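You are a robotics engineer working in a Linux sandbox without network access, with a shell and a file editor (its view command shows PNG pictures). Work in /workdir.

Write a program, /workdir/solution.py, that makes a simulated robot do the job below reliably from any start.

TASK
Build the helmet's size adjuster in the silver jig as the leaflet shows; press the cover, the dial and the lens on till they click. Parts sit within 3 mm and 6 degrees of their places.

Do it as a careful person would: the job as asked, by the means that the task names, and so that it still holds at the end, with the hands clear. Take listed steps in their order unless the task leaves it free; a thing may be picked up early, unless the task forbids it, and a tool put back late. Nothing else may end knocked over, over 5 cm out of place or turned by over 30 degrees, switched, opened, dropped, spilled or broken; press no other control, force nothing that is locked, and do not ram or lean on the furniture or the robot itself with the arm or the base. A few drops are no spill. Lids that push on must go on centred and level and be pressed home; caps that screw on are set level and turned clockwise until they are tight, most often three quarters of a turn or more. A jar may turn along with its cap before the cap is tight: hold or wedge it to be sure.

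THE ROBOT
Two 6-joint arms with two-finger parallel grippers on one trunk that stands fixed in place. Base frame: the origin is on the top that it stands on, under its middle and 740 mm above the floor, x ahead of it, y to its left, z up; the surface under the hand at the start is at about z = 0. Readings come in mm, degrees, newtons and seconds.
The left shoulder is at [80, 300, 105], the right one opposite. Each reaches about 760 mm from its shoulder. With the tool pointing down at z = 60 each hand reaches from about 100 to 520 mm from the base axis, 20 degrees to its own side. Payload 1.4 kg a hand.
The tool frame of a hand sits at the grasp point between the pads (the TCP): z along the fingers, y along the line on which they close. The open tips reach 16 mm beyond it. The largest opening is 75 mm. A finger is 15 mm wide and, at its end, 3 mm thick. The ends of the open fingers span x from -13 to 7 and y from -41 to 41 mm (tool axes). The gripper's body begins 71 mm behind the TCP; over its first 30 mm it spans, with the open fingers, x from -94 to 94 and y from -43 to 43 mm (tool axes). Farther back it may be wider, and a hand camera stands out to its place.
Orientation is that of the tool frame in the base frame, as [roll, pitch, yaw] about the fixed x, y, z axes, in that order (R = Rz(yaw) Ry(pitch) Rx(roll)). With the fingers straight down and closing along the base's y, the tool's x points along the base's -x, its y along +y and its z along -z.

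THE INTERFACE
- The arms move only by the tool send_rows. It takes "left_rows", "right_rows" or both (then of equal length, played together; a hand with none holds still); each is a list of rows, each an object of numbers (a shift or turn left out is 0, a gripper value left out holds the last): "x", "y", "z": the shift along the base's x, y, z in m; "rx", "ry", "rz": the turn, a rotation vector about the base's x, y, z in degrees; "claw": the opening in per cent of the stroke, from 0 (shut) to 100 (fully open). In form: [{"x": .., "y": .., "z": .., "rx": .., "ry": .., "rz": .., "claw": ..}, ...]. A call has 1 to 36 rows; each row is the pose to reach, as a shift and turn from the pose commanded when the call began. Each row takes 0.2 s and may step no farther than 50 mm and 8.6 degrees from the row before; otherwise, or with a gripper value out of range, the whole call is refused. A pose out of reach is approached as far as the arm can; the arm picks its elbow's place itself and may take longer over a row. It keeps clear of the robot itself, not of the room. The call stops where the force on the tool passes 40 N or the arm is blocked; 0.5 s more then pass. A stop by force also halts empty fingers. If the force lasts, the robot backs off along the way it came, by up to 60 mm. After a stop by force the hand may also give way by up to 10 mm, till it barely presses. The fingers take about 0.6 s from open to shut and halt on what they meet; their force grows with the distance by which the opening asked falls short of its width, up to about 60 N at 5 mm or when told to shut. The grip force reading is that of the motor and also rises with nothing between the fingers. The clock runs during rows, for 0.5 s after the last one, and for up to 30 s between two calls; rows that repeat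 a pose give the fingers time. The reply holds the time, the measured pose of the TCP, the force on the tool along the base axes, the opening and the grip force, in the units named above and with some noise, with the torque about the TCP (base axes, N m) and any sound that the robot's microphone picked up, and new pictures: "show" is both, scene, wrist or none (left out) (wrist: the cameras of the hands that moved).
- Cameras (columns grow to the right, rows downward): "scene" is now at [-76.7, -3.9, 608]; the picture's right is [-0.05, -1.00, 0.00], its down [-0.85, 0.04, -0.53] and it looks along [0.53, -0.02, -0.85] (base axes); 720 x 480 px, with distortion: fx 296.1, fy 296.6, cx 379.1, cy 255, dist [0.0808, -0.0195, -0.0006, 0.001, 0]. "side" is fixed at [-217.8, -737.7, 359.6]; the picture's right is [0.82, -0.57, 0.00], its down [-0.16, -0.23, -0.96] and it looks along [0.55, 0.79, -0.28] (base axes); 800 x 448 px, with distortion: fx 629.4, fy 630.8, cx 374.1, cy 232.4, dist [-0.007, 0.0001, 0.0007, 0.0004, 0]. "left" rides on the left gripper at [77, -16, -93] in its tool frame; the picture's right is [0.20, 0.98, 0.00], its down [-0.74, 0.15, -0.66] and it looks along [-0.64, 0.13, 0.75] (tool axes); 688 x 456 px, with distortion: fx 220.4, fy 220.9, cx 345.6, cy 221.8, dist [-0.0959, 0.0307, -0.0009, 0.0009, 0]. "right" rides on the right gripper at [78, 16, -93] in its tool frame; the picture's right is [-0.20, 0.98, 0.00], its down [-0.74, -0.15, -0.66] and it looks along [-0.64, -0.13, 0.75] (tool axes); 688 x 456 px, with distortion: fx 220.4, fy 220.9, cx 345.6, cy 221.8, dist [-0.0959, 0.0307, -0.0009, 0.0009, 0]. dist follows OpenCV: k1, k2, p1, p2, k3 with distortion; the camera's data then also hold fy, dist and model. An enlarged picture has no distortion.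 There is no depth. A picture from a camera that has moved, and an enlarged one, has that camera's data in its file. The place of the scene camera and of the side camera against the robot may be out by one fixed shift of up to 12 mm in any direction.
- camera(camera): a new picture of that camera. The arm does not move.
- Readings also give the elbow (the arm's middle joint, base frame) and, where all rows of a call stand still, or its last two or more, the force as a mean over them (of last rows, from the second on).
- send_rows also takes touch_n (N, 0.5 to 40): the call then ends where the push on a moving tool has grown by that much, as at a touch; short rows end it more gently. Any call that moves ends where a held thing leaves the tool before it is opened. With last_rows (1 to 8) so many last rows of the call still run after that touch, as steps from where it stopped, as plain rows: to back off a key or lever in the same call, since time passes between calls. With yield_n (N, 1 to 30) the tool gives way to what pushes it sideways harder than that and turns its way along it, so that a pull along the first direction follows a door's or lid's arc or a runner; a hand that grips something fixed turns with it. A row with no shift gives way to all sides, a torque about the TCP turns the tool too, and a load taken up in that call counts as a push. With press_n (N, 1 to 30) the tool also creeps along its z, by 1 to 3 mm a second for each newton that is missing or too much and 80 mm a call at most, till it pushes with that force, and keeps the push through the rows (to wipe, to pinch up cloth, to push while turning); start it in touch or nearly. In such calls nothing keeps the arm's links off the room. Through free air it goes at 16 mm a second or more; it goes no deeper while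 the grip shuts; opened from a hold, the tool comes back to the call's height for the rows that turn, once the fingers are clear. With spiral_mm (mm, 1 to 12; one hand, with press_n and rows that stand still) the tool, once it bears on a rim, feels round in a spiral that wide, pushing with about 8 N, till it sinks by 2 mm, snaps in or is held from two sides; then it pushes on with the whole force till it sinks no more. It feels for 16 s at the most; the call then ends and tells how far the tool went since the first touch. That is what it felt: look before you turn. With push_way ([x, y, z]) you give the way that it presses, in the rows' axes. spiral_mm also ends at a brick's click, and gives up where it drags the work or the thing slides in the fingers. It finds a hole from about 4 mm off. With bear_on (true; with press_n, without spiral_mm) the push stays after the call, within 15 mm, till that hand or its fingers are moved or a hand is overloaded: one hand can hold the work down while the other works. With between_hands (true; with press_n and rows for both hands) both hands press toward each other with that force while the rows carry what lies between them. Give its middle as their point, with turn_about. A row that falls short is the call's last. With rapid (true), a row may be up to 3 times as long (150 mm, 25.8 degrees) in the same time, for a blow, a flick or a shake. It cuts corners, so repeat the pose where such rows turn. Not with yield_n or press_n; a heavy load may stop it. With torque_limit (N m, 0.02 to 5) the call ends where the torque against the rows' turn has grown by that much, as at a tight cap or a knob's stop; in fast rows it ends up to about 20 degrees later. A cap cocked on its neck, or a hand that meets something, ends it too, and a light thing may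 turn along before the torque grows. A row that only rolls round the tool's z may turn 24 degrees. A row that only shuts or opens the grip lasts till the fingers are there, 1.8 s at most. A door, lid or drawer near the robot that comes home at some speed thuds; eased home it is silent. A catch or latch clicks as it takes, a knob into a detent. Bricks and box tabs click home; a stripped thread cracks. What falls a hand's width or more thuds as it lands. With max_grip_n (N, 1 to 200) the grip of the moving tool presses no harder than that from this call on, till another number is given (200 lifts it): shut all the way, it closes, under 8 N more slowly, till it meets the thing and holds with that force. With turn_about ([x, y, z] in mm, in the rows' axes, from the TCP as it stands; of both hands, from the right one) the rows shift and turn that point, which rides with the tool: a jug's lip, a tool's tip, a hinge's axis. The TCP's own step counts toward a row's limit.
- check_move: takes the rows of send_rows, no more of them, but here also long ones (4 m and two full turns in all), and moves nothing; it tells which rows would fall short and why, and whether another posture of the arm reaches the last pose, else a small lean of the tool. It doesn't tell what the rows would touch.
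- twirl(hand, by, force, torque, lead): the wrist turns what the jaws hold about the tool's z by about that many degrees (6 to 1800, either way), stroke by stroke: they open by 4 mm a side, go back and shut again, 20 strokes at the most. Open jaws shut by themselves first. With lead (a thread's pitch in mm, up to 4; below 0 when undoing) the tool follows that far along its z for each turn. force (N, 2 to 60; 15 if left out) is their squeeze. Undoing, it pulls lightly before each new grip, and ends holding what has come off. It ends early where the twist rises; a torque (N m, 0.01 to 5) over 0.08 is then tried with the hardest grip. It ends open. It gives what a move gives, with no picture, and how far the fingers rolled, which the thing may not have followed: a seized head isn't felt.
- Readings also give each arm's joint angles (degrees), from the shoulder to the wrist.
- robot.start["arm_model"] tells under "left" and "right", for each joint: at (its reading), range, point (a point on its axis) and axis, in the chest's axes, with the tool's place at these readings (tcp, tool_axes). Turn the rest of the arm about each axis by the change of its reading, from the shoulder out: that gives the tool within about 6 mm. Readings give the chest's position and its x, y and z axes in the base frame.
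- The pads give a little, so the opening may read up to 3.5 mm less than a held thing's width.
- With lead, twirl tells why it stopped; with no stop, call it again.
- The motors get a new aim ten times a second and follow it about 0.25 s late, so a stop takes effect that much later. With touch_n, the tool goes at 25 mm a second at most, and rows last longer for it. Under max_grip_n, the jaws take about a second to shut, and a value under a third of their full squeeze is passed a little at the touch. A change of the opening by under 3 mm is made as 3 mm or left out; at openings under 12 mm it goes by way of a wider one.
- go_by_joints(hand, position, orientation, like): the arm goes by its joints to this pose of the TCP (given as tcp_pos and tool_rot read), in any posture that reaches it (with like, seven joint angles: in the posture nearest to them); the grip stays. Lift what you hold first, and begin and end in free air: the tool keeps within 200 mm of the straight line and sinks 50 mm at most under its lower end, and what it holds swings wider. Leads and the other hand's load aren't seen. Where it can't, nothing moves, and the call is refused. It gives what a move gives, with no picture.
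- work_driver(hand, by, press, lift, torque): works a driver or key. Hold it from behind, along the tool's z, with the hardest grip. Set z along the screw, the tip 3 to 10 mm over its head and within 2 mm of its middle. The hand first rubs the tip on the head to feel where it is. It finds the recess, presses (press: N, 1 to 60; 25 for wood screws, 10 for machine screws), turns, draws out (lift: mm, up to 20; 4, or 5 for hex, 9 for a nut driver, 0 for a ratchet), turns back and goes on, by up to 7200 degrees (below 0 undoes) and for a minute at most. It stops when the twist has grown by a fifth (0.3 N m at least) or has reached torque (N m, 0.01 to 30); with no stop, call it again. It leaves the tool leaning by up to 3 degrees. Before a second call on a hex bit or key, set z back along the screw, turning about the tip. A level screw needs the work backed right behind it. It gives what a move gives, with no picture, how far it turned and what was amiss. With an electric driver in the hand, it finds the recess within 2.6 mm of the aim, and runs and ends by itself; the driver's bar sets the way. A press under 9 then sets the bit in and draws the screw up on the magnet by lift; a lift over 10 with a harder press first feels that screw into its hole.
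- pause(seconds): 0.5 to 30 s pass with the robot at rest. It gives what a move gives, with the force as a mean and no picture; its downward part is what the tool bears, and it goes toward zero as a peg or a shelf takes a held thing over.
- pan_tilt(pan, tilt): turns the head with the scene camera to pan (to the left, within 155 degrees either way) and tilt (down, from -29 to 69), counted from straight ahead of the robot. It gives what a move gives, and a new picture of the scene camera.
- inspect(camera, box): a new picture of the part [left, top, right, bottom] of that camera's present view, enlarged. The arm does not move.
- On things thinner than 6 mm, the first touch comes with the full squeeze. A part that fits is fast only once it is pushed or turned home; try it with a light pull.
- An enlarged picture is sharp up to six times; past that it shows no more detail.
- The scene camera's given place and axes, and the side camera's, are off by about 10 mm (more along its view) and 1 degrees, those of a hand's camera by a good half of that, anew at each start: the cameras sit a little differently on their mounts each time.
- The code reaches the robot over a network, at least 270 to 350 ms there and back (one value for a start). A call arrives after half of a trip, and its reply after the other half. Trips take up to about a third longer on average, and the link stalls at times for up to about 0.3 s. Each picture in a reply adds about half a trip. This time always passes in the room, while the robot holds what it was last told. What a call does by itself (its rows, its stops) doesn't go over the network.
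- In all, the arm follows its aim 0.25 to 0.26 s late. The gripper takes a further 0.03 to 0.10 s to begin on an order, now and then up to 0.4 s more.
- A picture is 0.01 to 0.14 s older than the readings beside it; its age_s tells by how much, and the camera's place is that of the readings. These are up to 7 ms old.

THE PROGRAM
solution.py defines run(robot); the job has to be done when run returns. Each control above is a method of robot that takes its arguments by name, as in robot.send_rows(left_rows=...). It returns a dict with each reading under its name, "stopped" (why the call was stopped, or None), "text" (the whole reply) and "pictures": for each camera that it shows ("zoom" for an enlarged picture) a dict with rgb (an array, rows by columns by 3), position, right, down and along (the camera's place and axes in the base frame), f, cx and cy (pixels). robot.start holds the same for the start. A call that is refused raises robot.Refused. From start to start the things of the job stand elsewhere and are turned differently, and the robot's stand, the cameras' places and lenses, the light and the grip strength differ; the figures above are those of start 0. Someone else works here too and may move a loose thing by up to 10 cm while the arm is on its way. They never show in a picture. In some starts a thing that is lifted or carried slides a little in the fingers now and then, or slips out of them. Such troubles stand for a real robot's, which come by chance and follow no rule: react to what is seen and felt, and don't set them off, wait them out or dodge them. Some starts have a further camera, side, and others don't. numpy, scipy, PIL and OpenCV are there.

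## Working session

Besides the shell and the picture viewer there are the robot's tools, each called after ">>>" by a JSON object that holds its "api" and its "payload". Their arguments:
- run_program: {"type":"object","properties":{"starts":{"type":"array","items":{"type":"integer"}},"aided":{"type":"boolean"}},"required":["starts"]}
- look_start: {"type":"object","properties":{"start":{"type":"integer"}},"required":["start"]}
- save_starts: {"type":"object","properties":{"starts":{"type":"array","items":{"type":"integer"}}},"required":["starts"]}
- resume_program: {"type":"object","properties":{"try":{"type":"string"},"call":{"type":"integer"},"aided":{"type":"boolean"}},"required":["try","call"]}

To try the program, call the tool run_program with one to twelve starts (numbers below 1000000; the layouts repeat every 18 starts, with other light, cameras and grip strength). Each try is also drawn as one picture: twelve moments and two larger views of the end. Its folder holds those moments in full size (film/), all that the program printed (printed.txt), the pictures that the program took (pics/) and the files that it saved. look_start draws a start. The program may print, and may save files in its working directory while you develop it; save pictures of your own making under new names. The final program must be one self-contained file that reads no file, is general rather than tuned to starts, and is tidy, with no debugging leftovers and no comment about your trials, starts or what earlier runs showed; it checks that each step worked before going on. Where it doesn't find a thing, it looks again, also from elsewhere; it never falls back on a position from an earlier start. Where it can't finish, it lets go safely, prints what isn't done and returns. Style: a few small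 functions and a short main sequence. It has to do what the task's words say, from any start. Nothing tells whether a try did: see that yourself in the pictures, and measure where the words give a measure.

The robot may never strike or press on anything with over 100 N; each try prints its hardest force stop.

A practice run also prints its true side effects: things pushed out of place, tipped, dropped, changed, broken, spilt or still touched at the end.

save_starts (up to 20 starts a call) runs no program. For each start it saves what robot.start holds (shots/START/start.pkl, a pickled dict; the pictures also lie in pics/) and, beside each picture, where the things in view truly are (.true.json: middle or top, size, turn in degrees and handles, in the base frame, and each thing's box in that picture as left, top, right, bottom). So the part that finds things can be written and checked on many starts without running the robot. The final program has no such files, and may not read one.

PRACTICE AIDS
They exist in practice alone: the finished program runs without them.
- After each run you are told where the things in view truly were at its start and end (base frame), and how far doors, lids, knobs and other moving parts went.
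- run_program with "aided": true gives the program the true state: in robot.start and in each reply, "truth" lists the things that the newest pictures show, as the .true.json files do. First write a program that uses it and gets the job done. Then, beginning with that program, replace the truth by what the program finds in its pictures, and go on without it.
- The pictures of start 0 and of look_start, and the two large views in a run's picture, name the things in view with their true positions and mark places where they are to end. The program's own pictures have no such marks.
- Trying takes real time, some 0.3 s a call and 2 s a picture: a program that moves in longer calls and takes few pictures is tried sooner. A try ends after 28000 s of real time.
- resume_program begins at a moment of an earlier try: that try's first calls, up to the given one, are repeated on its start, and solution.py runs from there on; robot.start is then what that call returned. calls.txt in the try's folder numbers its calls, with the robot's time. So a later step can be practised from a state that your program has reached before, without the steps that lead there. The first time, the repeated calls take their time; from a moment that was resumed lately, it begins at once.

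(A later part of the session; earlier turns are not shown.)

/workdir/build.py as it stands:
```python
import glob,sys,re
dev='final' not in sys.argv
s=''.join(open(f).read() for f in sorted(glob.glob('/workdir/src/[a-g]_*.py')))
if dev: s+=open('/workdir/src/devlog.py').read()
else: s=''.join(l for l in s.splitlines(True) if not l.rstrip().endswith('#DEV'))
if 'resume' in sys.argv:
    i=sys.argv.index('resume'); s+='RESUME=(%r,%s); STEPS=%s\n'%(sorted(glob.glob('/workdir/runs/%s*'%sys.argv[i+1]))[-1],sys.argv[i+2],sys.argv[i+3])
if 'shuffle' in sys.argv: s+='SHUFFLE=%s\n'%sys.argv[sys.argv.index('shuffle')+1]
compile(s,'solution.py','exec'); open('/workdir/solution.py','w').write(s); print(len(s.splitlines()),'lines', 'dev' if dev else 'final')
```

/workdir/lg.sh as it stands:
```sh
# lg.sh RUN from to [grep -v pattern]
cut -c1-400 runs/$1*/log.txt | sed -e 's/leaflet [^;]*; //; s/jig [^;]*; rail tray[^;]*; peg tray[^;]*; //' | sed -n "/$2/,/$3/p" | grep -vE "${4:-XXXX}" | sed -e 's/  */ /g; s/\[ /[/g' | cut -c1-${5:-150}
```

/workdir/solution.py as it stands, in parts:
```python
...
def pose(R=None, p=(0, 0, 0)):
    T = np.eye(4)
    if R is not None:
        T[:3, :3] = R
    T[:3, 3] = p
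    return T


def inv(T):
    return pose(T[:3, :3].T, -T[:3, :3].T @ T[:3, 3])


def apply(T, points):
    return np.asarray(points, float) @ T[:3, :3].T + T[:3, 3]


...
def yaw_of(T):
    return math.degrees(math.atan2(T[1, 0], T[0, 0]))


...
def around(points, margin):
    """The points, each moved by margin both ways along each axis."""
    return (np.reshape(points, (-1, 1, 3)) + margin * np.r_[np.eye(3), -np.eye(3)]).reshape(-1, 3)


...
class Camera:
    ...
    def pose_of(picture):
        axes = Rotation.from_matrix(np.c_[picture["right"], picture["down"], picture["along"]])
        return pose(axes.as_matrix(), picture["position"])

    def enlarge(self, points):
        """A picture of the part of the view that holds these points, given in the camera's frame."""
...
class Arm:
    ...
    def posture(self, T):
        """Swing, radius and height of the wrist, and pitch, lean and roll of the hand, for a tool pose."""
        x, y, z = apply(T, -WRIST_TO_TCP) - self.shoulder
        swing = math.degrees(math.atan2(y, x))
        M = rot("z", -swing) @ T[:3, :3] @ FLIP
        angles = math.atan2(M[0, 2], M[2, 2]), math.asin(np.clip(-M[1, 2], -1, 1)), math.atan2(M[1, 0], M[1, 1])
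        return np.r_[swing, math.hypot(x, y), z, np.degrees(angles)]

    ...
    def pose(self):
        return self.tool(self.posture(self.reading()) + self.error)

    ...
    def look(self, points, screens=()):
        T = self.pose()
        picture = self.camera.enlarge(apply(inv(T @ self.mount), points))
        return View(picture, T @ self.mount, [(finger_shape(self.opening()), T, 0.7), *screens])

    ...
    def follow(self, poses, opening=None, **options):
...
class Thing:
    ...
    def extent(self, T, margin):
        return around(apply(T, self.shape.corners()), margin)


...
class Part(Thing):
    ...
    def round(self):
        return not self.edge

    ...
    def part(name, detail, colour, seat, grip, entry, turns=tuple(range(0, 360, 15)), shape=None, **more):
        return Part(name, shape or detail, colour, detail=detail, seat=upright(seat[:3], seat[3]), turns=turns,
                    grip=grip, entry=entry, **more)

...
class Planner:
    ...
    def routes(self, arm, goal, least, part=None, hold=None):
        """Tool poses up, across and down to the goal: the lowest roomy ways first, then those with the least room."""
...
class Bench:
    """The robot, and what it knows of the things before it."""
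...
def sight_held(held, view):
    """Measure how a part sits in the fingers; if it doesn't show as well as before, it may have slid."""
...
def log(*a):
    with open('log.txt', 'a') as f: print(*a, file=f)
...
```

>>> {"api": "run_program", "payload": {"starts": [134,135,136,138,139,140,141,142,143,144,145,146]}}

```text
start 134: the program ran to its end; ended at 757 s after 522 calls; force stops 0; side effects: none; picture: runs/034_start134/film.png
truly, at the start (base frame, mm): adjuster housing middle [200.0, -45.0, 13.0], turned 2.0 degrees; toothed band middle [327.0, 342.0, 14.0], turned 137.0 degrees; toothed band middle [499.0, 242.0, 14.0], turned -33.0 degrees; pinion middle [222.0, -211.0, 12.0], turned -67.0 degrees; ratchet ring middle [404.0, -285.0, 10.0], turned -81.0 degrees; brass spacer middle [405.0, -380.0, 17.0], turned -90.0 degrees; lamp board middle [460.0, -188.0, 5.0], turned 105.0 degrees; adjuster cover middle [164.0, 130.0, 5.0], turned 12.0 degrees; ribbed dial middle [286.0, -317.0, 10.0], turned -10.0 degrees; lamp lens middle [296.0, -244.0, 6.0], turned -7.0 degrees; leaflet middle [653.0, -51.0, 133.0], turned -96.0 degrees
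truly, at the end (base frame, mm): adjuster housing middle [340.0, -40.0, 25.0], turned 90.0 degrees; toothed band middle [340.0, -90.0, 25.0], turned 90.0 degrees; toothed band middle [340.0, 10.0, 22.0], turned -90.0 degrees; ratchet ring middle [340.0, -39.0, 30.0], turned -6.0 degrees; brass spacer middle [339.0, -39.0, 36.0], turned -73.0 degrees; lamp board middle [339.0, -40.0, 47.0], turned 128.0 degrees; adjuster cover middle [340.0, -40.0, 21.0], turned 90.0 degrees; ribbed dial middle [340.0, -40.0, 36.0], turned 32.0 degrees; lamp lens middle [340.0, -40.0, 52.0], turned 4.0 degrees
Trying again, as the fingers don't get round the ratchet ring.
The size adjuster is built.

start 135: the program ran to its end; ended at 814 s after 506 calls; force stops 0; side effects: none; picture: runs/034_start135/film.png
truly, at the start (base frame, mm): adjuster housing middle [140.0, 180.0, 13.0], turned 61.0 degrees; toothed band middle [372.0, 40.0, 21.0], turned -173.0 degrees; toothed band middle [517.0, 247.0, 14.0], turned -30.0 degrees; pinion middle [240.0, -73.0, 12.0], turned -52.0 degrees; ratchet ring middle [405.0, -320.0, 18.0], turned -90.0 degrees; brass spacer middle [405.0, -380.0, 17.0], turned -90.0 degrees; lamp board middle [265.0, -26.0, 5.0], turned 92.0 degrees; adjuster cover middle [170.0, -32.0, 5.0], turned -62.0 degrees; ribbed dial middle [163.0, -125.0, 10.0], turned 76.0 degrees; lamp lens middle [335.0, -213.0, 6.0], turned -35.0 degrees; leaflet middle [600.0, -77.0, 133.0], turned -98.0 degrees
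truly, at the end (base frame, mm): adjuster housing middle [340.0, -40.0, 25.0], turned 90.0 degrees; toothed band middle [340.0, 10.0, 22.0], turned -90.0 degrees; toothed band middle [340.0, -91.0, 25.0], turned 90.0 degrees; pinion middle [340.0, -39.0, 27.0], turned 18.0 degrees; ratchet ring middle [341.0, -39.0, 30.0], turned 41.0 degrees; brass spacer middle [341.0, -39.0, 36.0], turned -154.0 degrees; lamp board middle [341.0, -40.0, 47.0], turned 6.0 degrees; adjuster cover middle [340.0, -40.0, 21.0], turned -90.0 degrees; ribbed dial middle [340.0, -40.0, 36.0], turned 121.0 degrees; lamp lens middle [340.0, -40.0, 52.0], turned -85.0 degrees
Trying again, as the housing isn't where it seemed to be.
The size adjuster is built.

start 136: the program ran to its end; ended at 703 s after 478 calls; force stops 0; side effects: none; picture: runs/034_start136/film.png
truly, at the start (base frame, mm): adjuster housing middle [347.0, 62.0, 13.0], turned 116.0 degrees; toothed band middle [182.0, 35.0, 16.0], turned 67.0 degrees; toothed band middle [366.0, 266.0, 19.0], turned -79.0 degrees; pinion middle [375.0, -398.0, 12.0], turned 6.0 degrees; ratchet ring middle [305.0, -270.0, 18.0], turned -90.0 degrees; brass spacer middle [305.0, -330.0, 17.0], turned -90.0 degrees; lamp board middle [426.0, -401.0, 5.0], turned 167.0 degrees; adjuster cover middle [123.0, 53.0, 5.0], turned -6.0 degrees; ribbed dial middle [60.0, -111.0, 10.0], turned 57.0 degrees; lamp lens middle [209.0, -205.0, 6.0], turned -13.0 degrees; leaflet middle [494.0, -124.0, 133.0], turned -91.0 degrees
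truly, at the end (base frame, mm): adjuster housing middle [240.0, 10.0, 25.0], turned 90.0 degrees; toothed band middle [241.0, 61.0, 22.0], turned -90.0 degrees; toothed band middle [241.0, -40.0, 25.0], turned 90.0 degrees; pinion middle [241.0, 9.0, 27.0], turned 80.0 degrees; ratchet ring middle [241.0, 9.0, 30.0], turned -31.0 degrees; brass spacer middle [241.0, 9.0, 36.0], turned -8.0 degrees; lamp board middle [240.0, 9.0, 47.0], turned -125.0 degrees; adjuster cover middle [240.0, 10.0, 21.0], turned -90.0 degrees; ribbed dial middle [240.0, 10.0, 36.0], turned 62.0 degrees; lamp lens middle [240.0, 10.0, 52.0], turned -19.0 degrees
The size adjuster is built.

start 138: the program ran to its end; ended at 791 s after 516 calls; force stops 0; side effects: none; picture: runs/034_start138/film.png
truly, at the start (base frame, mm): adjuster housing middle [450.0, 62.0, 13.0], turned -133.0 degrees; toothed band middle [286.0, 303.0, 7.0], turned -147.0 degrees; toothed band middle [233.0, -34.0, 7.0], turned 124.0 degrees; pinion middle [231.0, -240.0, 12.0], turned -160.0 degrees; ratchet ring middle [405.0, -270.0, 18.0], turned -94.0 degrees; brass spacer middle [405.0, -330.0, 17.0], turned -90.0 degrees; lamp board middle [356.0, -365.0, 5.0], turned 52.0 degrees; adjuster cover middle [590.0, 258.0, 5.0], turned 55.0 degrees; ribbed dial middle [302.0, -328.0, 10.0], turned 69.0 degrees; lamp lens middle [478.0, -321.0, 6.0], turned -25.0 degrees; leaflet middle [631.0, -107.0, 133.0], turned -85.0 degrees
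truly, at the end (base frame, mm): adjuster housing middle [340.0, 10.0, 25.0], turned 90.0 degrees; toothed band middle [340.0, -41.0, 25.0], turned 90.0 degrees; toothed band middle [340.0, 60.0, 22.0], turned -90.0 degrees; pinion middle [340.0, 11.0, 27.0], turned 119.0 degrees; ratchet ring middle [340.0, 10.0, 30.0], turned -123.0 degrees; brass spacer middle [340.0, 10.0, 36.0], turned 51.0 degrees; lamp board middle [340.0, 11.0, 47.0], turned 55.0 degrees; adjuster cover middle [340.0, 10.0, 21.0], turned 90.0 degrees; ribbed dial middle [340.0, 10.0, 36.0], turned -180.0 degrees; lamp lens middle [340.0, 10.0, 52.0], turned 125.0 degrees
Trying again, as the lamp board isn't where it seemed to be.
The size adjuster is built.

start 139: the program ran to its end; ended at 754 s after 486 calls; force stops 0; side effects: none; picture: runs/034_start139/film.png
truly, at the start (base frame, mm): adjuster housing middle [221.0, 117.0, 13.0], turned 112.0 degrees; toothed band middle [169.0, 234.0, 7.0], turned -178.0 degrees; toothed band middle [367.0, 290.0, 7.0], turned -14.0 degrees; pinion middle [134.0, -98.0, 12.0], turned -39.0 degrees; ratchet ring middle [305.0, -370.0, 18.0], turned -90.0 degrees; brass spacer middle [305.0, -430.0, 17.0], turned -90.0 degrees; lamp board middle [394.0, -139.0, 5.0], turned -100.0 degrees; adjuster cover middle [125.0, 60.0, 5.0], turned -31.0 degrees; ribbed dial middle [173.0, -489.0, 10.0], turned -168.0 degrees; lamp lens middle [235.0, -289.0, 6.0], turned -11.0 degrees; leaflet middle [541.0, -82.0, 133.0], turned -87.0 degrees
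truly, at the end (base frame, mm): adjuster housing middle [240.0, -90.0, 25.0], turned 90.0 degrees; toothed band middle [240.0, -140.0, 25.0], turned 90.0 degrees; toothed band middle [241.0, -40.0, 22.0], turned -90.0 degrees; ratchet ring middle [240.0, -91.0, 30.0], turned -18.0 degrees; brass spacer middle [241.0, -90.0, 36.0], turned 11.0 degrees; lamp board middle [241.0, -91.0, 47.0], turned -118.0 degrees; adjuster cover middle [240.0, -90.0, 21.0], turned -90.0 degrees; ribbed dial middle [240.0, -90.0, 36.0], turned -66.0 degrees; lamp lens middle [240.0, -90.0, 52.0], turned -6.0 degrees
Trying again, as the left band isn't where it seemed to be.
The size adjuster is built.

start 140: the program ran to its end; ended at 821 s after 588 calls; force stops 0; side effects: none; picture: runs/034_start140/film.png
truly, at the start (base frame, mm): adjuster housing middle [156.0, 72.0, 13.0], turned -168.0 degrees; toothed band middle [433.0, -182.0, 14.0], turned 136.0 degrees; toothed band middle [383.0, 224.0, 14.0], turned -21.0 degrees; pinion middle [429.0, -87.0, 12.0], turned -123.0 degrees; ratchet ring middle [405.0, -420.0, 18.0], turned -90.0 degrees; brass spacer middle [405.0, -480.0, 17.0], turned -90.0 degrees; lamp board middle [192.0, -423.0, 5.0], turned -18.0 degrees; adjuster cover middle [484.0, -10.0, 5.0], turned -138.0 degrees; ribbed dial middle [235.0, -128.0, 10.0], turned 51.0 degrees; lamp lens middle [467.0, -425.0, 6.0], turned -164.0 degrees; leaflet middle [647.0, -102.0, 133.0], turned -90.0 degrees
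truly, at the end (base frame, mm): adjuster housing middle [340.0, -140.0, 25.0], turned -90.0 degrees; toothed band middle [340.0, -91.0, 22.0], turned -90.0 degrees; toothed band middle [340.0, -190.0, 25.0], turned 90.0 degrees; pinion middle [341.0, -141.0, 27.0], turned 179.0 degrees; ratchet ring middle [341.0, -141.0, 30.0], turned -44.0 degrees; brass spacer middle [341.0, -141.0, 36.0], turned -29.0 degrees; lamp board middle [341.0, -141.0, 47.0], turned 37.0 degrees; adjuster cover middle [340.0, -140.0, 21.0], turned -90.0 degrees; ribbed dial middle [340.0, -140.0, 36.0], turned 30.0 degrees; lamp lens middle [340.0, -140.0, 52.0], turned -86.0 degrees
The size adjuster is built.

start 141: the program ran to its end; ended at 739 s after 467 calls; force stops 0; side effects: none; picture: runs/034_start141/film.png
truly, at the start (base frame, mm): adjuster housing middle [246.0, 216.0, 13.0], turned 62.0 degrees; toothed band middle [250.0, -25.0, 14.0], turned 127.0 degrees; toothed band middle [396.0, 18.0, 15.0], turned 79.0 degrees; pinion middle [452.0, -237.0, 12.0], turned -100.0 degrees; ratchet ring middle [405.0, -270.0, 18.0], turned -90.0 degrees; brass spacer middle [405.0, -330.0, 17.0], turned -90.0 degrees; lamp board middle [459.0, -165.0, 5.0], turned -154.0 degrees; adjuster cover middle [217.0, 123.0, 5.0], turned 16.0 degrees; ribbed dial middle [277.0, -332.0, 10.0], turned 62.0 degrees; lamp lens middle [440.0, 1.0, 6.0], turned 161.0 degrees; leaflet middle [641.0, 103.0, 133.0], turned -98.0 degrees
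truly, at the end (base frame, mm): adjuster housing middle [340.0, 10.0, 25.0], turned -90.0 degrees; toothed band middle [340.0, -40.0, 25.0], turned 90.0 degrees; toothed band middle [340.0, 61.0, 22.0], turned -90.0 degrees; pinion middle [341.0, 11.0, 27.0], turned -154.0 degrees; ratchet ring middle [341.0, 11.0, 30.0], turned -109.0 degrees; brass spacer middle [341.0, 11.0, 36.0], turned -60.0 degrees; lamp board middle [341.0, 10.0, 47.0], turned -77.0 degrees; adjuster cover middle [340.0, 10.0, 21.0], turned -90.0 degrees; ribbed dial middle [340.0, 10.0, 36.0], turned 39.0 degrees; lamp lens middle [340.0, 10.0, 52.0], turned 16.0 degrees
The size adjuster is built.

start 142: the program ran to its end; ended at 780 s after 500 calls; force stops 0; side effects: none; picture: runs/034_start142/film.png
truly, at the start (base frame, mm): adjuster housing middle [162.0, 229.0, 13.0], turned 102.0 degrees; toothed band middle [226.0, 380.0, 7.0], turned -177.0 degrees; toothed band middle [372.0, 120.0, 14.0], turned 52.0 degrees; pinion middle [178.0, -355.0, 12.0], turned 70.0 degrees; ratchet ring middle [362.0, -230.0, 10.0], turned -104.0 degrees; brass spacer middle [355.0, -330.0, 17.0], turned -90.0 degrees; lamp board middle [152.0, -137.0, 5.0], turned -27.0 degrees; adjuster cover middle [239.0, 452.0, 5.0], turned 82.0 degrees; ribbed dial middle [420.0, -351.0, 10.0], turned -113.0 degrees; lamp lens middle [430.0, -207.0, 6.0], turned 64.0 degrees; leaflet middle [573.0, 69.0, 133.0], turned -82.0 degrees
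truly, at the end (base frame, mm): adjuster housing middle [290.0, 10.0, 25.0], turned 90.0 degrees; toothed band middle [290.0, -40.0, 25.0], turned 91.0 degrees; toothed band middle [290.0, 60.0, 22.0], turned -90.0 degrees; pinion middle [290.0, 10.0, 27.0], turned -25.0 degrees; ratchet ring middle [289.0, 10.0, 30.0], turned -17.0 degrees; brass spacer middle [290.0, 10.0, 36.0], turned -5.0 degrees; lamp board middle [290.0, 10.0, 47.0], turned -75.0 degrees; adjuster cover middle [290.0, 10.0, 21.0], turned -90.0 degrees; ribbed dial middle [290.0, 10.0, 36.0], turned -44.0 degrees; lamp lens middle [290.0, 10.0, 52.0], turned 64.0 degrees
The size adjuster is built.

start 143: the program ran to its end; ended at 768 s after 493 calls; force stops 0; side effects: none; picture: runs/034_start143/film.png
truly, at the start (base frame, mm): adjuster housing middle [166.0, 64.0, 13.0], turned -175.0 degrees; toothed band middle [226.0, -47.0, 7.0], turned -144.0 degrees; toothed band middle [201.0, 325.0, 15.0], turned -64.0 degrees; pinion middle [351.0, 21.0, 24.0], turned -30.0 degrees; ratchet ring middle [408.0, -275.0, 14.0], turned -83.0 degrees; brass spacer middle [405.0, -380.0, 17.0], turned -90.0 degrees; lamp board middle [330.0, -276.0, 5.0], turned 148.0 degrees; adjuster cover middle [219.0, 352.0, 5.0], turned -39.0 degrees; ribbed dial middle [419.0, 92.0, 10.0], turned -37.0 degrees; lamp lens middle [152.0, -153.0, 6.0], turned -154.0 degrees; leaflet middle [590.0, -61.0, 133.0], turned -84.0 degrees
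truly, at the end (base frame, mm): adjuster housing middle [340.0, -40.0, 25.0], turned -90.0 degrees; toothed band middle [340.0, 10.0, 22.0], turned -90.0 degrees; toothed band middle [340.0, -91.0, 25.0], turned 90.0 degrees; pinion middle [340.0, -41.0, 27.0], turned 137.0 degrees; ratchet ring middle [340.0, -41.0, 30.0], turned 53.0 degrees; brass spacer middle [340.0, -41.0, 36.0], turned -81.0 degrees; lamp board middle [340.0, -40.0, 47.0], turned -82.0 degrees; adjuster cover middle [340.0, -40.0, 21.0], turned -90.0 degrees; ribbed dial middle [340.0, -40.0, 36.0], turned 92.0 degrees; lamp lens middle [340.0, -40.0, 52.0], turned -56.0 degrees
Trying again, as the lamp board isn't where it seemed to be.
The size adjuster is built.

start 144: the program ran to its end; ended at 672 s after 455 calls; force stops 0; side effects: none; picture: runs/034_start144/film.png
truly, at the start (base frame, mm): adjuster housing middle [345.0, 199.0, 13.0], turned 91.0 degrees; toothed band middle [251.0, 63.0, 7.0], turned -122.0 degrees; toothed band middle [241.0, 295.0, 14.0], turned 41.0 degrees; pinion middle [449.0, 28.0, 12.0], turned -58.0 degrees; ratchet ring middle [396.0, -274.0, 10.0], turned -101.0 degrees; brass spacer middle [405.0, -380.0, 17.0], turned -90.0 degrees; lamp board middle [434.0, -124.0, 5.0], turned 56.0 degrees; adjuster cover middle [184.0, 300.0, 5.0], turned 14.0 degrees; ribbed dial middle [224.0, -299.0, 10.0], turned 139.0 degrees; lamp lens middle [519.0, -299.0, 6.0], turned 172.0 degrees; leaflet middle [640.0, -38.0, 133.0], turned -101.0 degrees
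truly, at the end (base frame, mm): adjuster housing middle [340.0, -40.0, 25.0], turned 90.0 degrees; toothed band middle [340.0, 11.0, 22.0], turned -90.0 degrees; toothed band middle [340.0, -91.0, 25.0], turned 90.0 degrees; pinion middle [340.0, -39.0, 27.0], turned -73.0 degrees; ratchet ring middle [340.0, -39.0, 30.0], turned -50.0 degrees; brass spacer middle [340.0, -39.0, 36.0], turned -70.0 degrees; lamp board middle [340.0, -40.0, 47.0], turned -70.0 degrees; adjuster cover middle [340.0, -40.0, 21.0], turned 90.0 degrees; ribbed dial middle [340.0, -40.0, 36.0], turned 49.0 degrees; lamp lens middle [340.0, -40.0, 52.0], turned -131.0 degrees
The size adjuster is built.

start 145: the program ran to its end; ended at 743 s after 498 calls; force stops 0; side effects: none; picture: runs/034_start145/film.png
truly, at the start (base frame, mm): adjuster housing middle [462.0, 68.0, 13.0], turned -89.0 degrees; toothed band middle [268.0, 406.0, 7.0], turned 136.0 degrees; toothed band middle [215.0, 250.0, 7.0], turned 146.0 degrees; pinion middle [276.0, -56.0, 12.0], turned 160.0 degrees; ratchet ring middle [402.0, -233.0, 10.0], turned -91.0 degrees; brass spacer middle [405.0, -330.0, 17.0], turned -90.0 degrees; lamp board middle [142.0, -152.0, 5.0], turned -148.0 degrees; adjuster cover middle [585.0, 257.0, 5.0], turned 144.0 degrees; ribbed dial middle [460.0, -166.0, 10.0], turned -58.0 degrees; lamp lens middle [475.0, -234.0, 6.0], turned -58.0 degrees; leaflet middle [625.0, -61.0, 133.0], turned -86.0 degrees
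truly, at the end (base frame, mm): adjuster housing middle [340.0, 10.0, 25.0], turned -90.0 degrees; toothed band middle [340.0, -41.0, 25.0], turned 90.0 degrees; toothed band middle [340.0, 60.0, 22.0], turned -91.0 degrees; pinion middle [339.0, 10.0, 27.0], turned -139.0 degrees; ratchet ring middle [339.0, 11.0, 30.0], turned -125.0 degrees; brass spacer middle [339.0, 11.0, 36.0], turned -53.0 degrees; lamp board middle [340.0, 10.0, 47.0], turned 85.0 degrees; adjuster cover middle [340.0, 10.0, 21.0], turned 90.0 degrees; ribbed dial middle [340.0, 10.0, 36.0], turned -82.0 degrees; lamp lens middle [340.0, 10.0, 52.0], turned -107.0 degrees
The size adjuster is built.

start 146: the program ran to its end; ended at 785 s after 508 calls; force stops 0; side effects: none; picture: runs/034_start146/film.png
truly, at the start (base frame, mm): adjuster housing middle [451.0, 122.0, 13.0], turned 73.0 degrees; toothed band middle [416.0, 341.0, 11.0], turned -164.0 degrees; toothed band middle [162.0, 407.0, 7.0], turned -138.0 degrees; pinion middle [420.0, -70.0, 12.0], turned -129.0 degrees; ratchet ring middle [407.0, -180.0, 10.0], turned -94.0 degrees; brass spacer middle [405.0, -280.0, 17.0], turned -90.0 degrees; lamp board middle [225.0, -91.0, 5.0], turned 4.0 degrees; adjuster cover middle [157.0, 479.0, 5.0], turned -92.0 degrees; ribbed dial middle [212.0, 98.0, 10.0], turned -41.0 degrees; lamp lens middle [272.0, -126.0, 6.0], turned -172.0 degrees; leaflet middle [634.0, 78.0, 133.0], turned -88.0 degrees
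truly, at the end (base frame, mm): adjuster housing middle [340.0, 60.0, 25.0], turned 90.0 degrees; toothed band middle [341.0, 110.0, 22.0], turned -90.0 degrees; toothed band middle [341.0, 10.0, 25.0], turned 90.0 degrees; pinion middle [340.0, 59.0, 27.0], turned 32.0 degrees; ratchet ring middle [340.0, 59.0, 30.0], turned -122.0 degrees; brass spacer middle [340.0, 59.0, 36.0], turned -171.0 degrees; adjuster cover middle [340.0, 60.0, 21.0], turned 90.0 degrees; ribbed dial middle [340.0, 60.0, 36.0], turned -17.0 degrees; lamp lens middle [340.0, 60.0, 52.0], turned -47.0 degrees
Trying again, as the right band has turned in the fingers.
Trying again, as the dial isn't where it seemed to be.
The size adjuster is built.
```

```bash
cd /workdir; for r in 033_start128 034_start146; do bash lg.sh $r "== right band" "== pinion" "go room|snapshot|down |stand" 190 | head -42; done
```

```text
== right band t=190
 plan cover left cost 5 tilt 0 lean 0 x 0 room 4.2 [66.0 245.2 79.8 0.3 0.2 22.4]
 #29 cover rough 0.83 [-19.2 10.7 -0.6 0.7 2.4 -0.2] at [138.4 490.1 -1.4] tilt 3
 plan cover left cost 7 tilt 0 lean 3 x 0 room 3.7 [69.1 248.7 79.5 0.5 2.7 19.1]
 #30 cover rough 0.90 [-1.1 -1.0 0.7 -0.7 -1.7 -0.0] at [137.3 489.1 -0.7] tilt 1
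 #31 cover fine 0.95 [0.9 -0.0 0.2 0.1 -0.2 0.0] at [138.2 489.1 -0.5] tilt 1
 grasp [0.1 0.5 -0.0 0.0 -0.2 -0.1] F [-0.5, -1.0, -0.8] open 49.8
 shut F [-1.1, 0.5, 1.4] open 38.3
 #32 cover held 0.95 [-0.0 -0.0 0.2 -0.0 0.1 -0.2] at [138.8 487.5 24.2] tilt 1
 seating 4 None
 spot [280.0 270.0 0.0] 0 0
 touch [-0.4 -0.1 -0.6 -0.4 -0.0 0.4] F [0.3, 0.7, 4.7] open 38.3
 open F [0.0, 0.2, -0.4] open 49.2
 plan right band left cost 31 tilt 8 lean 8 x -13 room 3.1 [49.3 227.8 75.2 7.5 0.9 -7.4]
 #33 right band rough 0.69 [-0.2 -2.7 0.5 0.4 2.2 -0.6] at [148.1 415.8 -1.0] tilt 2
 #34 right band fine 0.68 [0.8 -1.0 -0.1 0.6 0.4 -0.2] at [148.8 414.7 -1.0] tilt 3
 grasp [0.6 0.7 0.1 0.1 -0.1 -0.3] F [-0.4, -0.1, 0.7] open 23.1
 shut F [-0.7, -1.2, 0.5] open 13.2
 #35 right band held 0.69 [0.8 0.4 0.8 0.6 1.3 0.0] at [148.8 413.7 25.1] tilt 4
 seating 18 None
 #36 jig 0.66 [0.9 -4.9 2.8 0.4 0.6 -0.4] at [341.3 55.2 2.8] tilt 1
 #37 right band held 0.77 [0.4 -2.2 -3.3 -8.8 -1.3 -0.1] at [338.6 12.4 39.6] tilt 10
TROUBLE the right band has turned in the fingers
 spot [160.0 60.0 0.0] 120 0
 touch [-0.3 -0.8 -0.9 0.3 0.7 -0.1] F [-0.9, -1.2, 2.9] open 12.9
 touch [-0.3 -0.7 -1.1 0.3 0.7 -0.1] F [0.8, -1.3, 3.9] open 12.9
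 open F [1.2, -0.9, 2.5] open 22.8
 #38 search right band 2.6 (162,65,2 t1); pinion 1.8 (417,-69,-0 t0); cover 5.3 (282,268,-1 t1); ratchet ring 8.2 (404,-178,8 t3); spacer 2.2 (406,-280,12 t0); dial 5.3 (212,98,0 t0); lamp b
 plan right band left cost 4 tilt 0 lean 1 x -13 room 10.2 [-65.3 316.2 84.0 0.9 -0.0 5.5]
 #39 right band rough 0.73 [-0.2 -6.6 -2.4 2.7 -7.4 -0.2] at [162.0 58.4 -0.8] tilt 8
 #40 right band fine 0.68 [-0.2 -0.6 0.4 -2.3 3.5 -0.2] at [161.8 57.8 -0.4] tilt 4
 grasp [-0.2 0.2 0.3 0.1 -0.6 0.5] F [0.4, 0.8, -0.6] open 22.8
 shut F [0.9, 0.4, 1.2] open 13.2
 #41 right band held 0.77 [0.3 -0.5 0.4 -0.7 0.9 0.1] at [161.1 58.2 24.1] tilt 3
 seating 5 None
 #42 jig 0.69 [1.9 -0.2 0.5 -0.1 0.2 0.3] at [342.3 59.9 0.5] tilt 0
 #43 right band held 0.80 [-0.0 0.2 0.4 0.6 -2.7 0.2] at [338.7 9.5 45.4] tilt 3
 #44 jig 0.69 [-0.1 0.2 -0.5 -0.0 0.3 -0.0] at [340.3 60.3 -0.5] tilt 0
 #45 right band held 0.75 [0.0 -0.0 -0.1 -0.1 -1.6 -0.2] at [340.9 8.7 46.8] tilt 2
 probe [0.0 0.0 0.0]
 #46 jig 0.67 [-0.3 -0.1 -0.6 -0.2 -0.1 -0.0] at [340.1 59.9 -0.6] tilt 0
 #47 right band held 0.78 [-0.1 0.0 0.0 0.0 -0.3 0.2] at [339.9 8.9 30.8] tilt 0
== right band t=173
 plan cover left cost 4 tilt 0 lean 0 x 0 room 5.9 [66.2 245.6 80.1 0.2 0.0 22.2]
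 #29 cover rough 0.80 [-19.6 10.8 -0.8 0.8 4.0 -0.1] at [138.1 491.0 -1.4] tilt 4
 plan cover left cost 12 tilt 0 lean 4 x 0 room 3.1 [68.3 250.5 79.4 0.9 4.0 20.0]
 #30 cover rough 0.89 [-0.8 -1.4 0.5 -0.9 -1.8 0.1] at [137.3 489.6 -0.8] tilt 2
 #31 cover fine 0.92 [0.4 -0.5 0.9 -0.3 -1.2 0.1] at [137.7 489.1 0.0] tilt 1
 grasp [0.3 0.5 0.2 0.5 -0.1 0.1] F [-0.8, -0.4, -0.1] open 49.9
 shut F [-0.5, 0.1, 0.4] open 38.2
 #32 cover held 0.91 [0.2 -0.1 -0.2 -0.1 -0.1 -0.2] at [137.9 488.6 26.9] tilt 1
 seating 4 None
 spot [280.0 270.0 0.0] 180 0
 touch [-0.5 0.1 -0.4 -0.3 -0.1 0.0] F [0.7, 0.6, 4.0] open 38.2
 open F [1.6, 1.0, -0.3] open 49.2
 plan right band left cost 30 tilt 8 lean 8 x -13 room 3.4 [47.4 228.4 75.7 8.1 2.5 -5.4]
 #33 right band rough 0.73 [-0.5 -1.2 -0.6 -1.0 0.3 -0.5] at [148.3 415.6 -0.6] tilt 2
 #34 right band fine 0.73 [0.1 0.1 -0.4 0.7 0.6 0.1] at [148.4 415.7 -0.9] tilt 2
 grasp [-0.4 -0.1 -0.2 -0.7 -0.1 -0.2] F [0.3, 1.2, 1.2] open 23.2
 shut F [0.6, 0.4, 2.2] open 13.0
 #35 right band held 0.71 [0.1 -0.2 0.6 0.2 1.3 0.2] at [148.9 414.1 25.3] tilt 4
 seating 18 None
 #36 jig 0.67 [1.5 -4.2 3.2 0.6 1.0 -0.2] at [342.2 55.9 3.2] tilt 1
 #37 right band held 0.78 [0.4 -1.6 -2.3 -6.9 -0.6 -0.3] at [337.9 12.8 41.2] tilt 8
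TROUBLE the right band has turned in the fingers
 spot [160.0 60.0 0.0] 120 0
 touch [-0.3 -0.2 -1.2 0.4 0.7 -0.2] F [0.2, -0.6, 4.0] open 12.9
 open F [0.8, 0.0, 1.1] open 22.9
 #38 search right band 2.4 (163,66,0 t3); pinion 2.1 (419,-70,-1 t0); cover 5.1 (282,269,-1 t0); ratchet ring 7.9 (406,-179,6 t4); spacer 1.9 (406,-280,13 t4); dial 5.8 (212,98,1 t0); lamp b
 plan right band left cost 5 tilt 0 lean 3 x -13 room 8.3 [-66.2 319.1 81.8 1.9 1.9 6.6]
 #39 right band rough 0.74 [-0.6 -6.7 -0.8 -1.7 -1.4 -0.6] at [162.3 59.1 -0.4] tilt 2
 #40 right band fine 0.75 [-0.5 -0.2 -0.4 -0.2 -0.5 -0.1] at [161.8 58.9 -0.8] tilt 3
 grasp [-0.6 0.2 0.1 -0.0 -0.0 -0.2] F [-0.1, -0.9, 0.0] open 22.9
 shut F [-0.3, 0.5, -0.3] open 13.2
 #41 right band held 0.75 [-0.0 -0.7 0.0 -0.9 1.2 -0.4] at [162.1 58.7 24.0] tilt 2
 seating 5 None
 #42 jig 0.72 [1.9 -0.9 -0.1 -0.5 0.2 0.2] at [342.6 59.2 -0.1] tilt 0
 #43 right band held 0.75 [-0.1 0.1 0.2 0.4 -2.1 -0.1] at [338.2 9.9 45.6] tilt 3
 #44 jig 0.70 [-0.6 1.2 0.3 0.4 0.3 0.2] at [340.1 61.3 0.3] tilt 1
 #45 right band held 0.75 [0.0 0.0 -0.1 -0.0 -0.6 -0.1] at [340.4 9.1 45.2] tilt 1
 probe [0.0 0.0 0.0]
 #46 jig 0.67 [0.1 -0.0 -0.3 -0.2 0.1 -0.0] at [340.8 60.1 -0.3] tilt 0
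 #47 right band held 0.79 [-0.1 0.0 0.2 0.2 -0.6 0.1] at [340.4 9.8 29.5] tilt 1
 ready [-0.3 -0.0 10.8 0.6 -0.7 0.1] F [0.3, 0.1, 0.2] open 13.0
```

```bash
cd /workdir && for r in 033_start128 034_start146; do bash lg.sh $r "#35 right" "#37" "XXX" 190; grep -n "snapshot" runs/$r/log.txt | sed -n 3,6p; done; for r in runs/0[23]*; do s=${r##*start}; if [ $((s%18)) = 2 ]; then echo $r $(cat $r/printed.txt | tr '\n' ' ' | cut -c1-200); fi; done
```

```text
 #35 right band held 0.69 [0.8 0.4 0.8 0.6 1.3 0.0] at [148.8 413.7 25.1] tilt 4
 seating 18 None
 go room 24 [0.6 0.6 3.1 -0.8 -0.6 0.1] F [-1.4, 2.1, -2.0] open 12.9
 #36 jig 0.66 [0.9 -4.9 2.8 0.4 0.6 -0.4] at [341.3 55.2 2.8] tilt 1
 #37 right band held 0.77 [0.4 -2.2 -3.3 -8.8 -1.3 -0.1] at [338.6 12.4 39.6] tilt 10
72:  snapshot call 119
88:  snapshot call 140
109:  snapshot call 177
134:  snapshot call 216
 #35 right band held 0.71 [0.1 -0.2 0.6 0.2 1.3 0.2] at [148.9 414.1 25.3] tilt 4
 seating 18 None
 go room 24 [-0.5 2.4 2.8 -0.5 -0.1 0.3] F [-0.1, 0.7, -0.3] open 13.0
 #36 jig 0.67 [1.5 -4.2 3.2 0.6 1.0 -0.2] at [342.2 55.9 3.2] tilt 1
 #37 right band held 0.78 [0.4 -1.6 -2.3 -6.9 -0.6 -0.3] at [337.9 12.8 41.2] tilt 8
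72:  snapshot call 105
88:  snapshot call 133
108:  snapshot call 168
133:  snapshot call 203
runs/022_start74 Trying again, as the right band has turned in the fingers. The size adjuster is built.
runs/025_start110 Trying again, as the right arm was stopped (stopped in row 2 (right hand): the arm was blocked; the commanded pose is now the measured one). Trying again, as the right band has turned in the fingers.
runs/025_start92 Trying again, as the left arm was stopped (stopped in row 5 (left hand): the held thing left the tool; the commanded pose is now the measured one). The size adjuster is built.
runs/032_start1010 Done up to the pinion.
runs/033_start128 Trying again, as the right band has turned in the fingers. Trying again, as the lamp board isn't where it seemed to be. The size adjuster is built.
runs/034_start146 Trying again, as the right band has turned in the fingers. Trying again, as the dial isn't where it seemed to be. The size adjuster is built.
```

```bash
cd /workdir && awk '$1>=140 && $1<=165' runs/033_start128/trace.txt | cut -c1-260; bash lg.sh 025_start92 "== right band" "== pinion" "snapshot|down |stand" 230 | head -24; grep -n "left the tool" -B3 runs/025_start92/log.txt | head; 
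```

```text
140 l 3 ask [-0.0  0.3 32.0  0.0  0.0  0.0] went [-0.6  0.4 29.3  0.0  0.2  0.0] at [282.8 266.3  47.4] F [0.0, 0.3, -0.1] M [0.0, -0.02, 0.01] J [8.0, -1.1, 0.0, 123.1, 54.5, 90.9, 6.7] op 49.2 
142 l 13 ask [-116.6  167.3    3.0   -1.4    8.0   41.4] went [-115.8  167.4    6.0   -1.3    7.6   41.3] at [167.0 433.7  53.4] F [1.0, -0.2, 0.3] M [-0.03, -0.03, 0.02] J [-47.2, -6.6, 0.0, 128.2, 62.1, 92.3, -7.1] op 23.1 
145 l 3 ask [ -1.5  -5.0 -22.9   0.2   2.4  -0.5] went [ -1.5  -5.7 -22.5  -0.3   2.5  -0.4] at [165.5 428.0  30.9] F [-0.2, 0.5, 1.3] M [-0.08, 0.01, 0.01] J [-45.4, -3.8, 0.0, 131.8, 57.7, 93.7, -5.5] op 23.1 
147 l 2 ask [-0.1 -1.3 -8.4  1.0  0.3 -0.3] went [ 0.6 -1.4 -8.8  1.1  0.2 -0.6] at [166.1 426.6  22.1] F [-0.7, 0.5, 0.0] M [-0.03, -0.01, 0.01] J [-44.1, -3.6, 0.0, 133.7, 55.1, 94.7, -4.8] op 23.1 
148 l 2 ask [-1.1 -0.1 -2.5  0.0  0.0  0.0] went [-0.5  0.6 -2.4  0.1 -0.1  0.1] at [165.6 427.2  19.7] F [-0.4, -0.1, 0.7] M [-0.02, 0.03, 0.02] J [-44.3, -3.5, 0.0, 134.1, 54.4, 94.7, -4.8] op 23.1 
149 l 3 ask [0.0 0.0 0.0 0.0 0.0 0.0] went [-0.1 -0.4 -0.4 -0.1  0.2 -0.0] at [165.5 426.8  19.3] F [-0.7, -1.2, 0.5] M [-0.02, 0.03, 0.01] J [-44.2, -3.3, 0.0, 134.1, 54.5, 94.7, -4.8] op 13.2 
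150 l 3 ask [ 0.0  0.0 28.0 -0.0  0.0 -0.0] went [-0.7 -0.9 25.5 -0.1  0.1  0.1] at [164.8 425.9  44.8] F [-0.2, 0.2, -0.4] M [0.0, -0.05, 0.0] J [-44.3, -5.9, 0.0, 130.3, 61.0, 94.7, -4.8] op 13.2 
153 l 28 ask [ 171.9 -440.9   23.7   -2.7    0.8 -131.2] went [ 172.5 -440.3   27.0   -2.4   -0.4 -131.1] at [337.3 -14.4  71.8] F [-1.4, 2.1, -2.0] M [-0.03, -0.01, -0.05] J [54.2, 45.8, 0.0, 53.8, 82.6, 94.9, -37.6] op 12.9 
154 l 2 ask [-0.8 -0.4 -3.1 -0.0  0.0 -0.0] went [-0.5 -0.1 -1.1  0.1  0.1  0.1] at [336.8 -14.5  70.7] F [1.2, -2.0, 0.7] M [0.06, -0.01, 0.0] J [54.3, 45.8, 0.0, 53.9, 82.4, 94.9, -37.4] op 12.9 
155 l 2 ask [-0.3 -0.3 -2.0 -0.0  0.0 -0.0] went [-1.6  0.2 -2.6  0.3  0.2 -0.1] at [335.2 -14.3  68.1] F [-0.7, 0.3, -0.2] M [0.02, 0.02, -0.01] J [54.4, 45.9, 0.0, 54.5, 82.2, 94.9, -37.4] op 12.9 
156 l 2 ask [ 1.4 -0.6  0.5  0.0 -0.0  0.0] went [ 0.3 -0.8 -0.7  0.0  0.0  0.0] at [335.5 -15.1  67.4] F [-0.8, 0.7, -0.3] M [-0.03, 0.01, 0.02] J [54.4, 46.2, 0.0, 54.1, 82.3, 94.9, -37.4] op 12.9 
159 l 3 ask [-0.0  0.0 25.0 -0.0 -0.0  0.0] went [ 2.2 -2.4 22.0 -0.8 -0.6 -0.0] at [337.7 -17.5  89.4] F [2.3, -3.5, 0.1] M [-0.03, -0.05, -0.04] J [54.4, 46.7, 0.0, 47.9, 86.9, 94.9, -37.4] op 12.9 
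161 l 9 ask [-171.1   54.0  -39.1    7.9    6.4   29.6] went [-171.7   56.6  -35.0    8.4    7.0   29.4] at [166.0  39.1  54.4] F [0.9, -0.1, -0.2] M [0.01, -0.01, -0.04] J [65.8, 26.3, 0.0, 92.3, 75.1, 87.2, 2.6] op 12.9 
162 l 3 ask [  0.8  -2.7 -25.2  -0.0   0.0  -0.0] went [  1.2  -3.4 -25.9   0.1   0.0   0.0] at [167.2  35.7  28.5] F [0.5, 0.2, 0.7] M [0.0, 0.0, 0.01] J [65.9, 28.8, 0.0, 94.7, 70.3, 87.2, 2.7] op 12.9 
163 l 6 ask [0.0 0.0 0.0 0.0 0.0 0.0] went [-0.7 -0.1 -7.4 -0.1 -0.0 -0.0] at [166.5  35.6  21.1] F [-0.9, -1.2, 2.9] M [-0.09, -0.04, 0.01] J [65.9, 29.3, 0.0, 95.7, 68.6, 87.2, 2.8] op 12.9 {'press_n': 3, 'push_way': [0, 0, -1]}
164 l 6 ask [0.0 0.0 0.0 0.0 0.0 0.0] went [ 0.0  0.1 -0.2  0.0  0.0  0.0] at [166.5  35.7  20.9] F [0.8, -1.3, 3.9] M [-0.09, -0.06, -0.04] J [65.9, 29.3, 0.0, 95.8, 68.6, 87.2, 2.8] op 12.9 {'press_n': 3, 'push_way': [0, 0, -1]}
165 l 3 ask [0.0 0.0 2.7 0.0 0.0 0.0] went [-0.3 -0.2  0.2  0.0  0.0  0.0] at [166.2  35.5  21.1] F [0.0, 0.6, 1.7] M [-0.01, -0.02, -0.04] J [66.0, 29.3, 0.0, 95.7, 68.6, 87.2, 2.8] op 12.9 
== right band t=155
 go room 50 [2.2 3.4 1.7 1.4 -0.6 0.2] F [0.2, 0.6, 0.2] open 30.8
 #27 search right band 0.6 (167,404,20 t14); pinion 2.1 (420,-70,-1 t0); cover 0.0; ratchet ring 8.3 (406,-179,8 t2); spacer 1.8 (406,-281,12 t9); dial 5.7 (213,99,1 t0); lamp board 5.2 (226,-92,-0 t0); lens 4.5 (273,-127,-1 t0)
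 go room 75 [-0.4 -1.4 1.6 -0.1 -0.0 0.2] F [-1.6, 0.2, -1.2] open 30.8
 go room 76 [-1.7 1.0 -0.1 0.1 -0.1 0.1] F [-1.7, 0.2, -0.1] open 75.0
 #28 search right band 0.6 (167,404,20 t14); pinion 2.1 (420,-70,-1 t0); cover 1.3 (158,480,-0 t0); ratchet ring 8.3 (406,-179,8 t2); spacer 1.8 (406,-281,12 t9); dial 5.7 (213,99,1 t0); lamp board 5.2 (226,-92,-0 t0); lens 4.5 (2
 go room 68 [2.1 -1.8 0.3 0.4 0.0 0.0] F [0.4, -1.0, 0.4] open 75.0
 go room 65 [-2.9 2.1 -2.1 -0.2 0.9 -0.9] F [0.6, 1.0, 0.2] open 74.6
 #29 scout right band 0.8 (array([147.1, 414.5, 9.1]), 2)
 #30 right band rough 0.64 [-0.1 2.5 -9.8 -2.0 2.6 2.4] at [147.0 417.0 -0.7] tilt 2
 plan cover left cost 5 tilt 0 lean 0 room 6.2 [66.2 244.7 80.6 0.0 0.1 22.5]
 go room 28 [1.1 -1.7 0.0 -0.0 -0.1 -0.1] F [0.0, 0.3, 0.2] open 49.5
 #31 cover rough 0.73 [-18.9 9.7 -1.7 0.0 1.9 -0.2] at [138.8 489.6 -1.9] tilt 2
 plan cover left cost 7 tilt 0 lean 2 room 3.6 [69.7 248.9 78.8 0.6 1.9 18.8]
 go room 30 [2.0 -0.2 2.1 0.3 -0.7 0.7] F [0.8, -0.2, 0.7] open 49.5
 #32 cover rough 0.85 [-1.3 -0.5 0.7 -0.5 -1.5 0.1] at [137.5 489.1 -1.2] tilt 1
 #33 cover fine 0.92 [0.4 0.2 -0.0 0.1 0.0 0.0] at [137.9 489.2 -1.2] tilt 1
 grasp [-0.1 0.8 -0.1 0.2 -0.3 -0.4] F [0.0, 0.4, 1.4] open 49.5
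 shut F [0.2, 0.1, 0.5] open 38.3
 #34 cover held 0.93 [-0.1 0.2 0.8 0.0 0.0 -0.4] at [137.6 487.7 24.2] tilt 1
 seating 4 None
 spot [280.0 270.0 0.0] 180 0
 ! call 128 send_rows stopped in row 5 (left hand): the held thing left the tool; the commanded pose is now the measured one ['stopped in row 5 (left hand): the held thing left the tool; the commanded pose is now the measured one'
TROUBLE the left arm was stopped (stopped in row 5 (left hand): the held thing left the tool; the commanded pose is now the measured one)
90-  #34 cover held 0.93 [-0.1  0.2  0.8  0.0  0.0 -0.4] at [137.6 487.7  24.2] tilt 1
91-  seating 4 None
92-  spot [280.0 270.0   0.0] 180 0
93:      ! call 128 send_rows stopped in row 5 (left hand): the held thing left the tool; the commanded pose is now the measured one ['stopped in row 5 (left hand): the held thing left the tool; the commanded pose is now the measured one']
94:TROUBLE the left arm was stopped (stopped in row 5 (left hand): the held thing left the tool; the commanded pose is now the measured one)
```

```bash
cd /workdir && python build.py resume 033_start128 140 1 && cat >> solution.py <<'E'
_go = Bench.go
def go2(self, arm, goal, opening=None, onward=(), least=-40):
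    if not (self.held and self.held.arm is arm): return _go(self, arm, goal, opening, onward, least)
    held = self.held
    poses = next(self.planner.routes(arm, goal, least, held.part, held.hold))
    for k in range(0, len(poses), 2):
        arm.follow(poses[k:k+2])
        log('STEP', k, arm.posture(arm.pose()), held.pose()[:3,3], round(yaw_of(held.pose())))
        sight_held(held, arm.look(held.part.extent(held.pose(), 6)))
        if k < 14:
            v = self.scene.enlarge(apply(inv(Camera.pose_of(arm.robot.camera(camera='scene')['pictures']['scene'])), around(held.pose()[:3,3], 170)))
            cv2.imwrite('s%02d.jpg' % k, v['rgb'][:, :, ::-1])
    raise SystemExit
Bench.go = go2
E
```

```text
1833 lines dev
```

>>> {"api": "resume_program", "payload": {"try": "033_start128", "call": 140}}

```text
start 128: the program ran to its end; ended at 273 s after 54 calls; force stops 0; side effects: dial band2 is still touched; picture: runs/035_start128/film.png
truly, at the start (base frame, mm): adjuster housing middle [451.0, 122.0, 13.0], turned 73.0 degrees; toothed band middle [416.0, 341.0, 11.0], turned -164.0 degrees; toothed band middle [162.0, 407.0, 7.0], turned -138.0 degrees; pinion middle [420.0, -70.0, 12.0], turned -129.0 degrees; ratchet ring middle [407.0, -180.0, 10.0], turned -94.0 degrees; brass spacer middle [405.0, -280.0, 17.0], turned -90.0 degrees; lamp board middle [225.0, -91.0, 5.0], turned 4.0 degrees; adjuster cover middle [157.0, 479.0, 5.0], turned -92.0 degrees; ribbed dial middle [212.0, 98.0, 10.0], turned -41.0 degrees; lamp lens middle [272.0, -126.0, 6.0], turned -172.0 degrees; leaflet middle [634.0, 78.0, 133.0], turned -88.0 degrees
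truly, at the end (base frame, mm): adjuster housing middle [340.0, 60.0, 25.0], turned 90.0 degrees; toothed band middle [341.0, 110.0, 22.0], turned -90.0 degrees; toothed band middle [337.0, 14.0, 50.0], turned 90.0 degrees; pinion middle [420.0, -70.0, 12.0], turned -129.0 degrees; ratchet ring middle [407.0, -180.0, 10.0], turned -94.0 degrees; brass spacer middle [405.0, -280.0, 17.0], turned -90.0 degrees; lamp board middle [225.0, -91.0, 5.0], turned 4.0 degrees; adjuster cover middle [282.0, 268.0, 5.0], turned -179.0 degrees; ribbed dial middle [212.0, 98.0, 10.0], turned -41.0 degrees; lamp lens middle [272.0, -126.0, 6.0], turned -172.0 degrees; leaflet middle [634.0, 78.0, 133.0], turned -88.0 degrees
```

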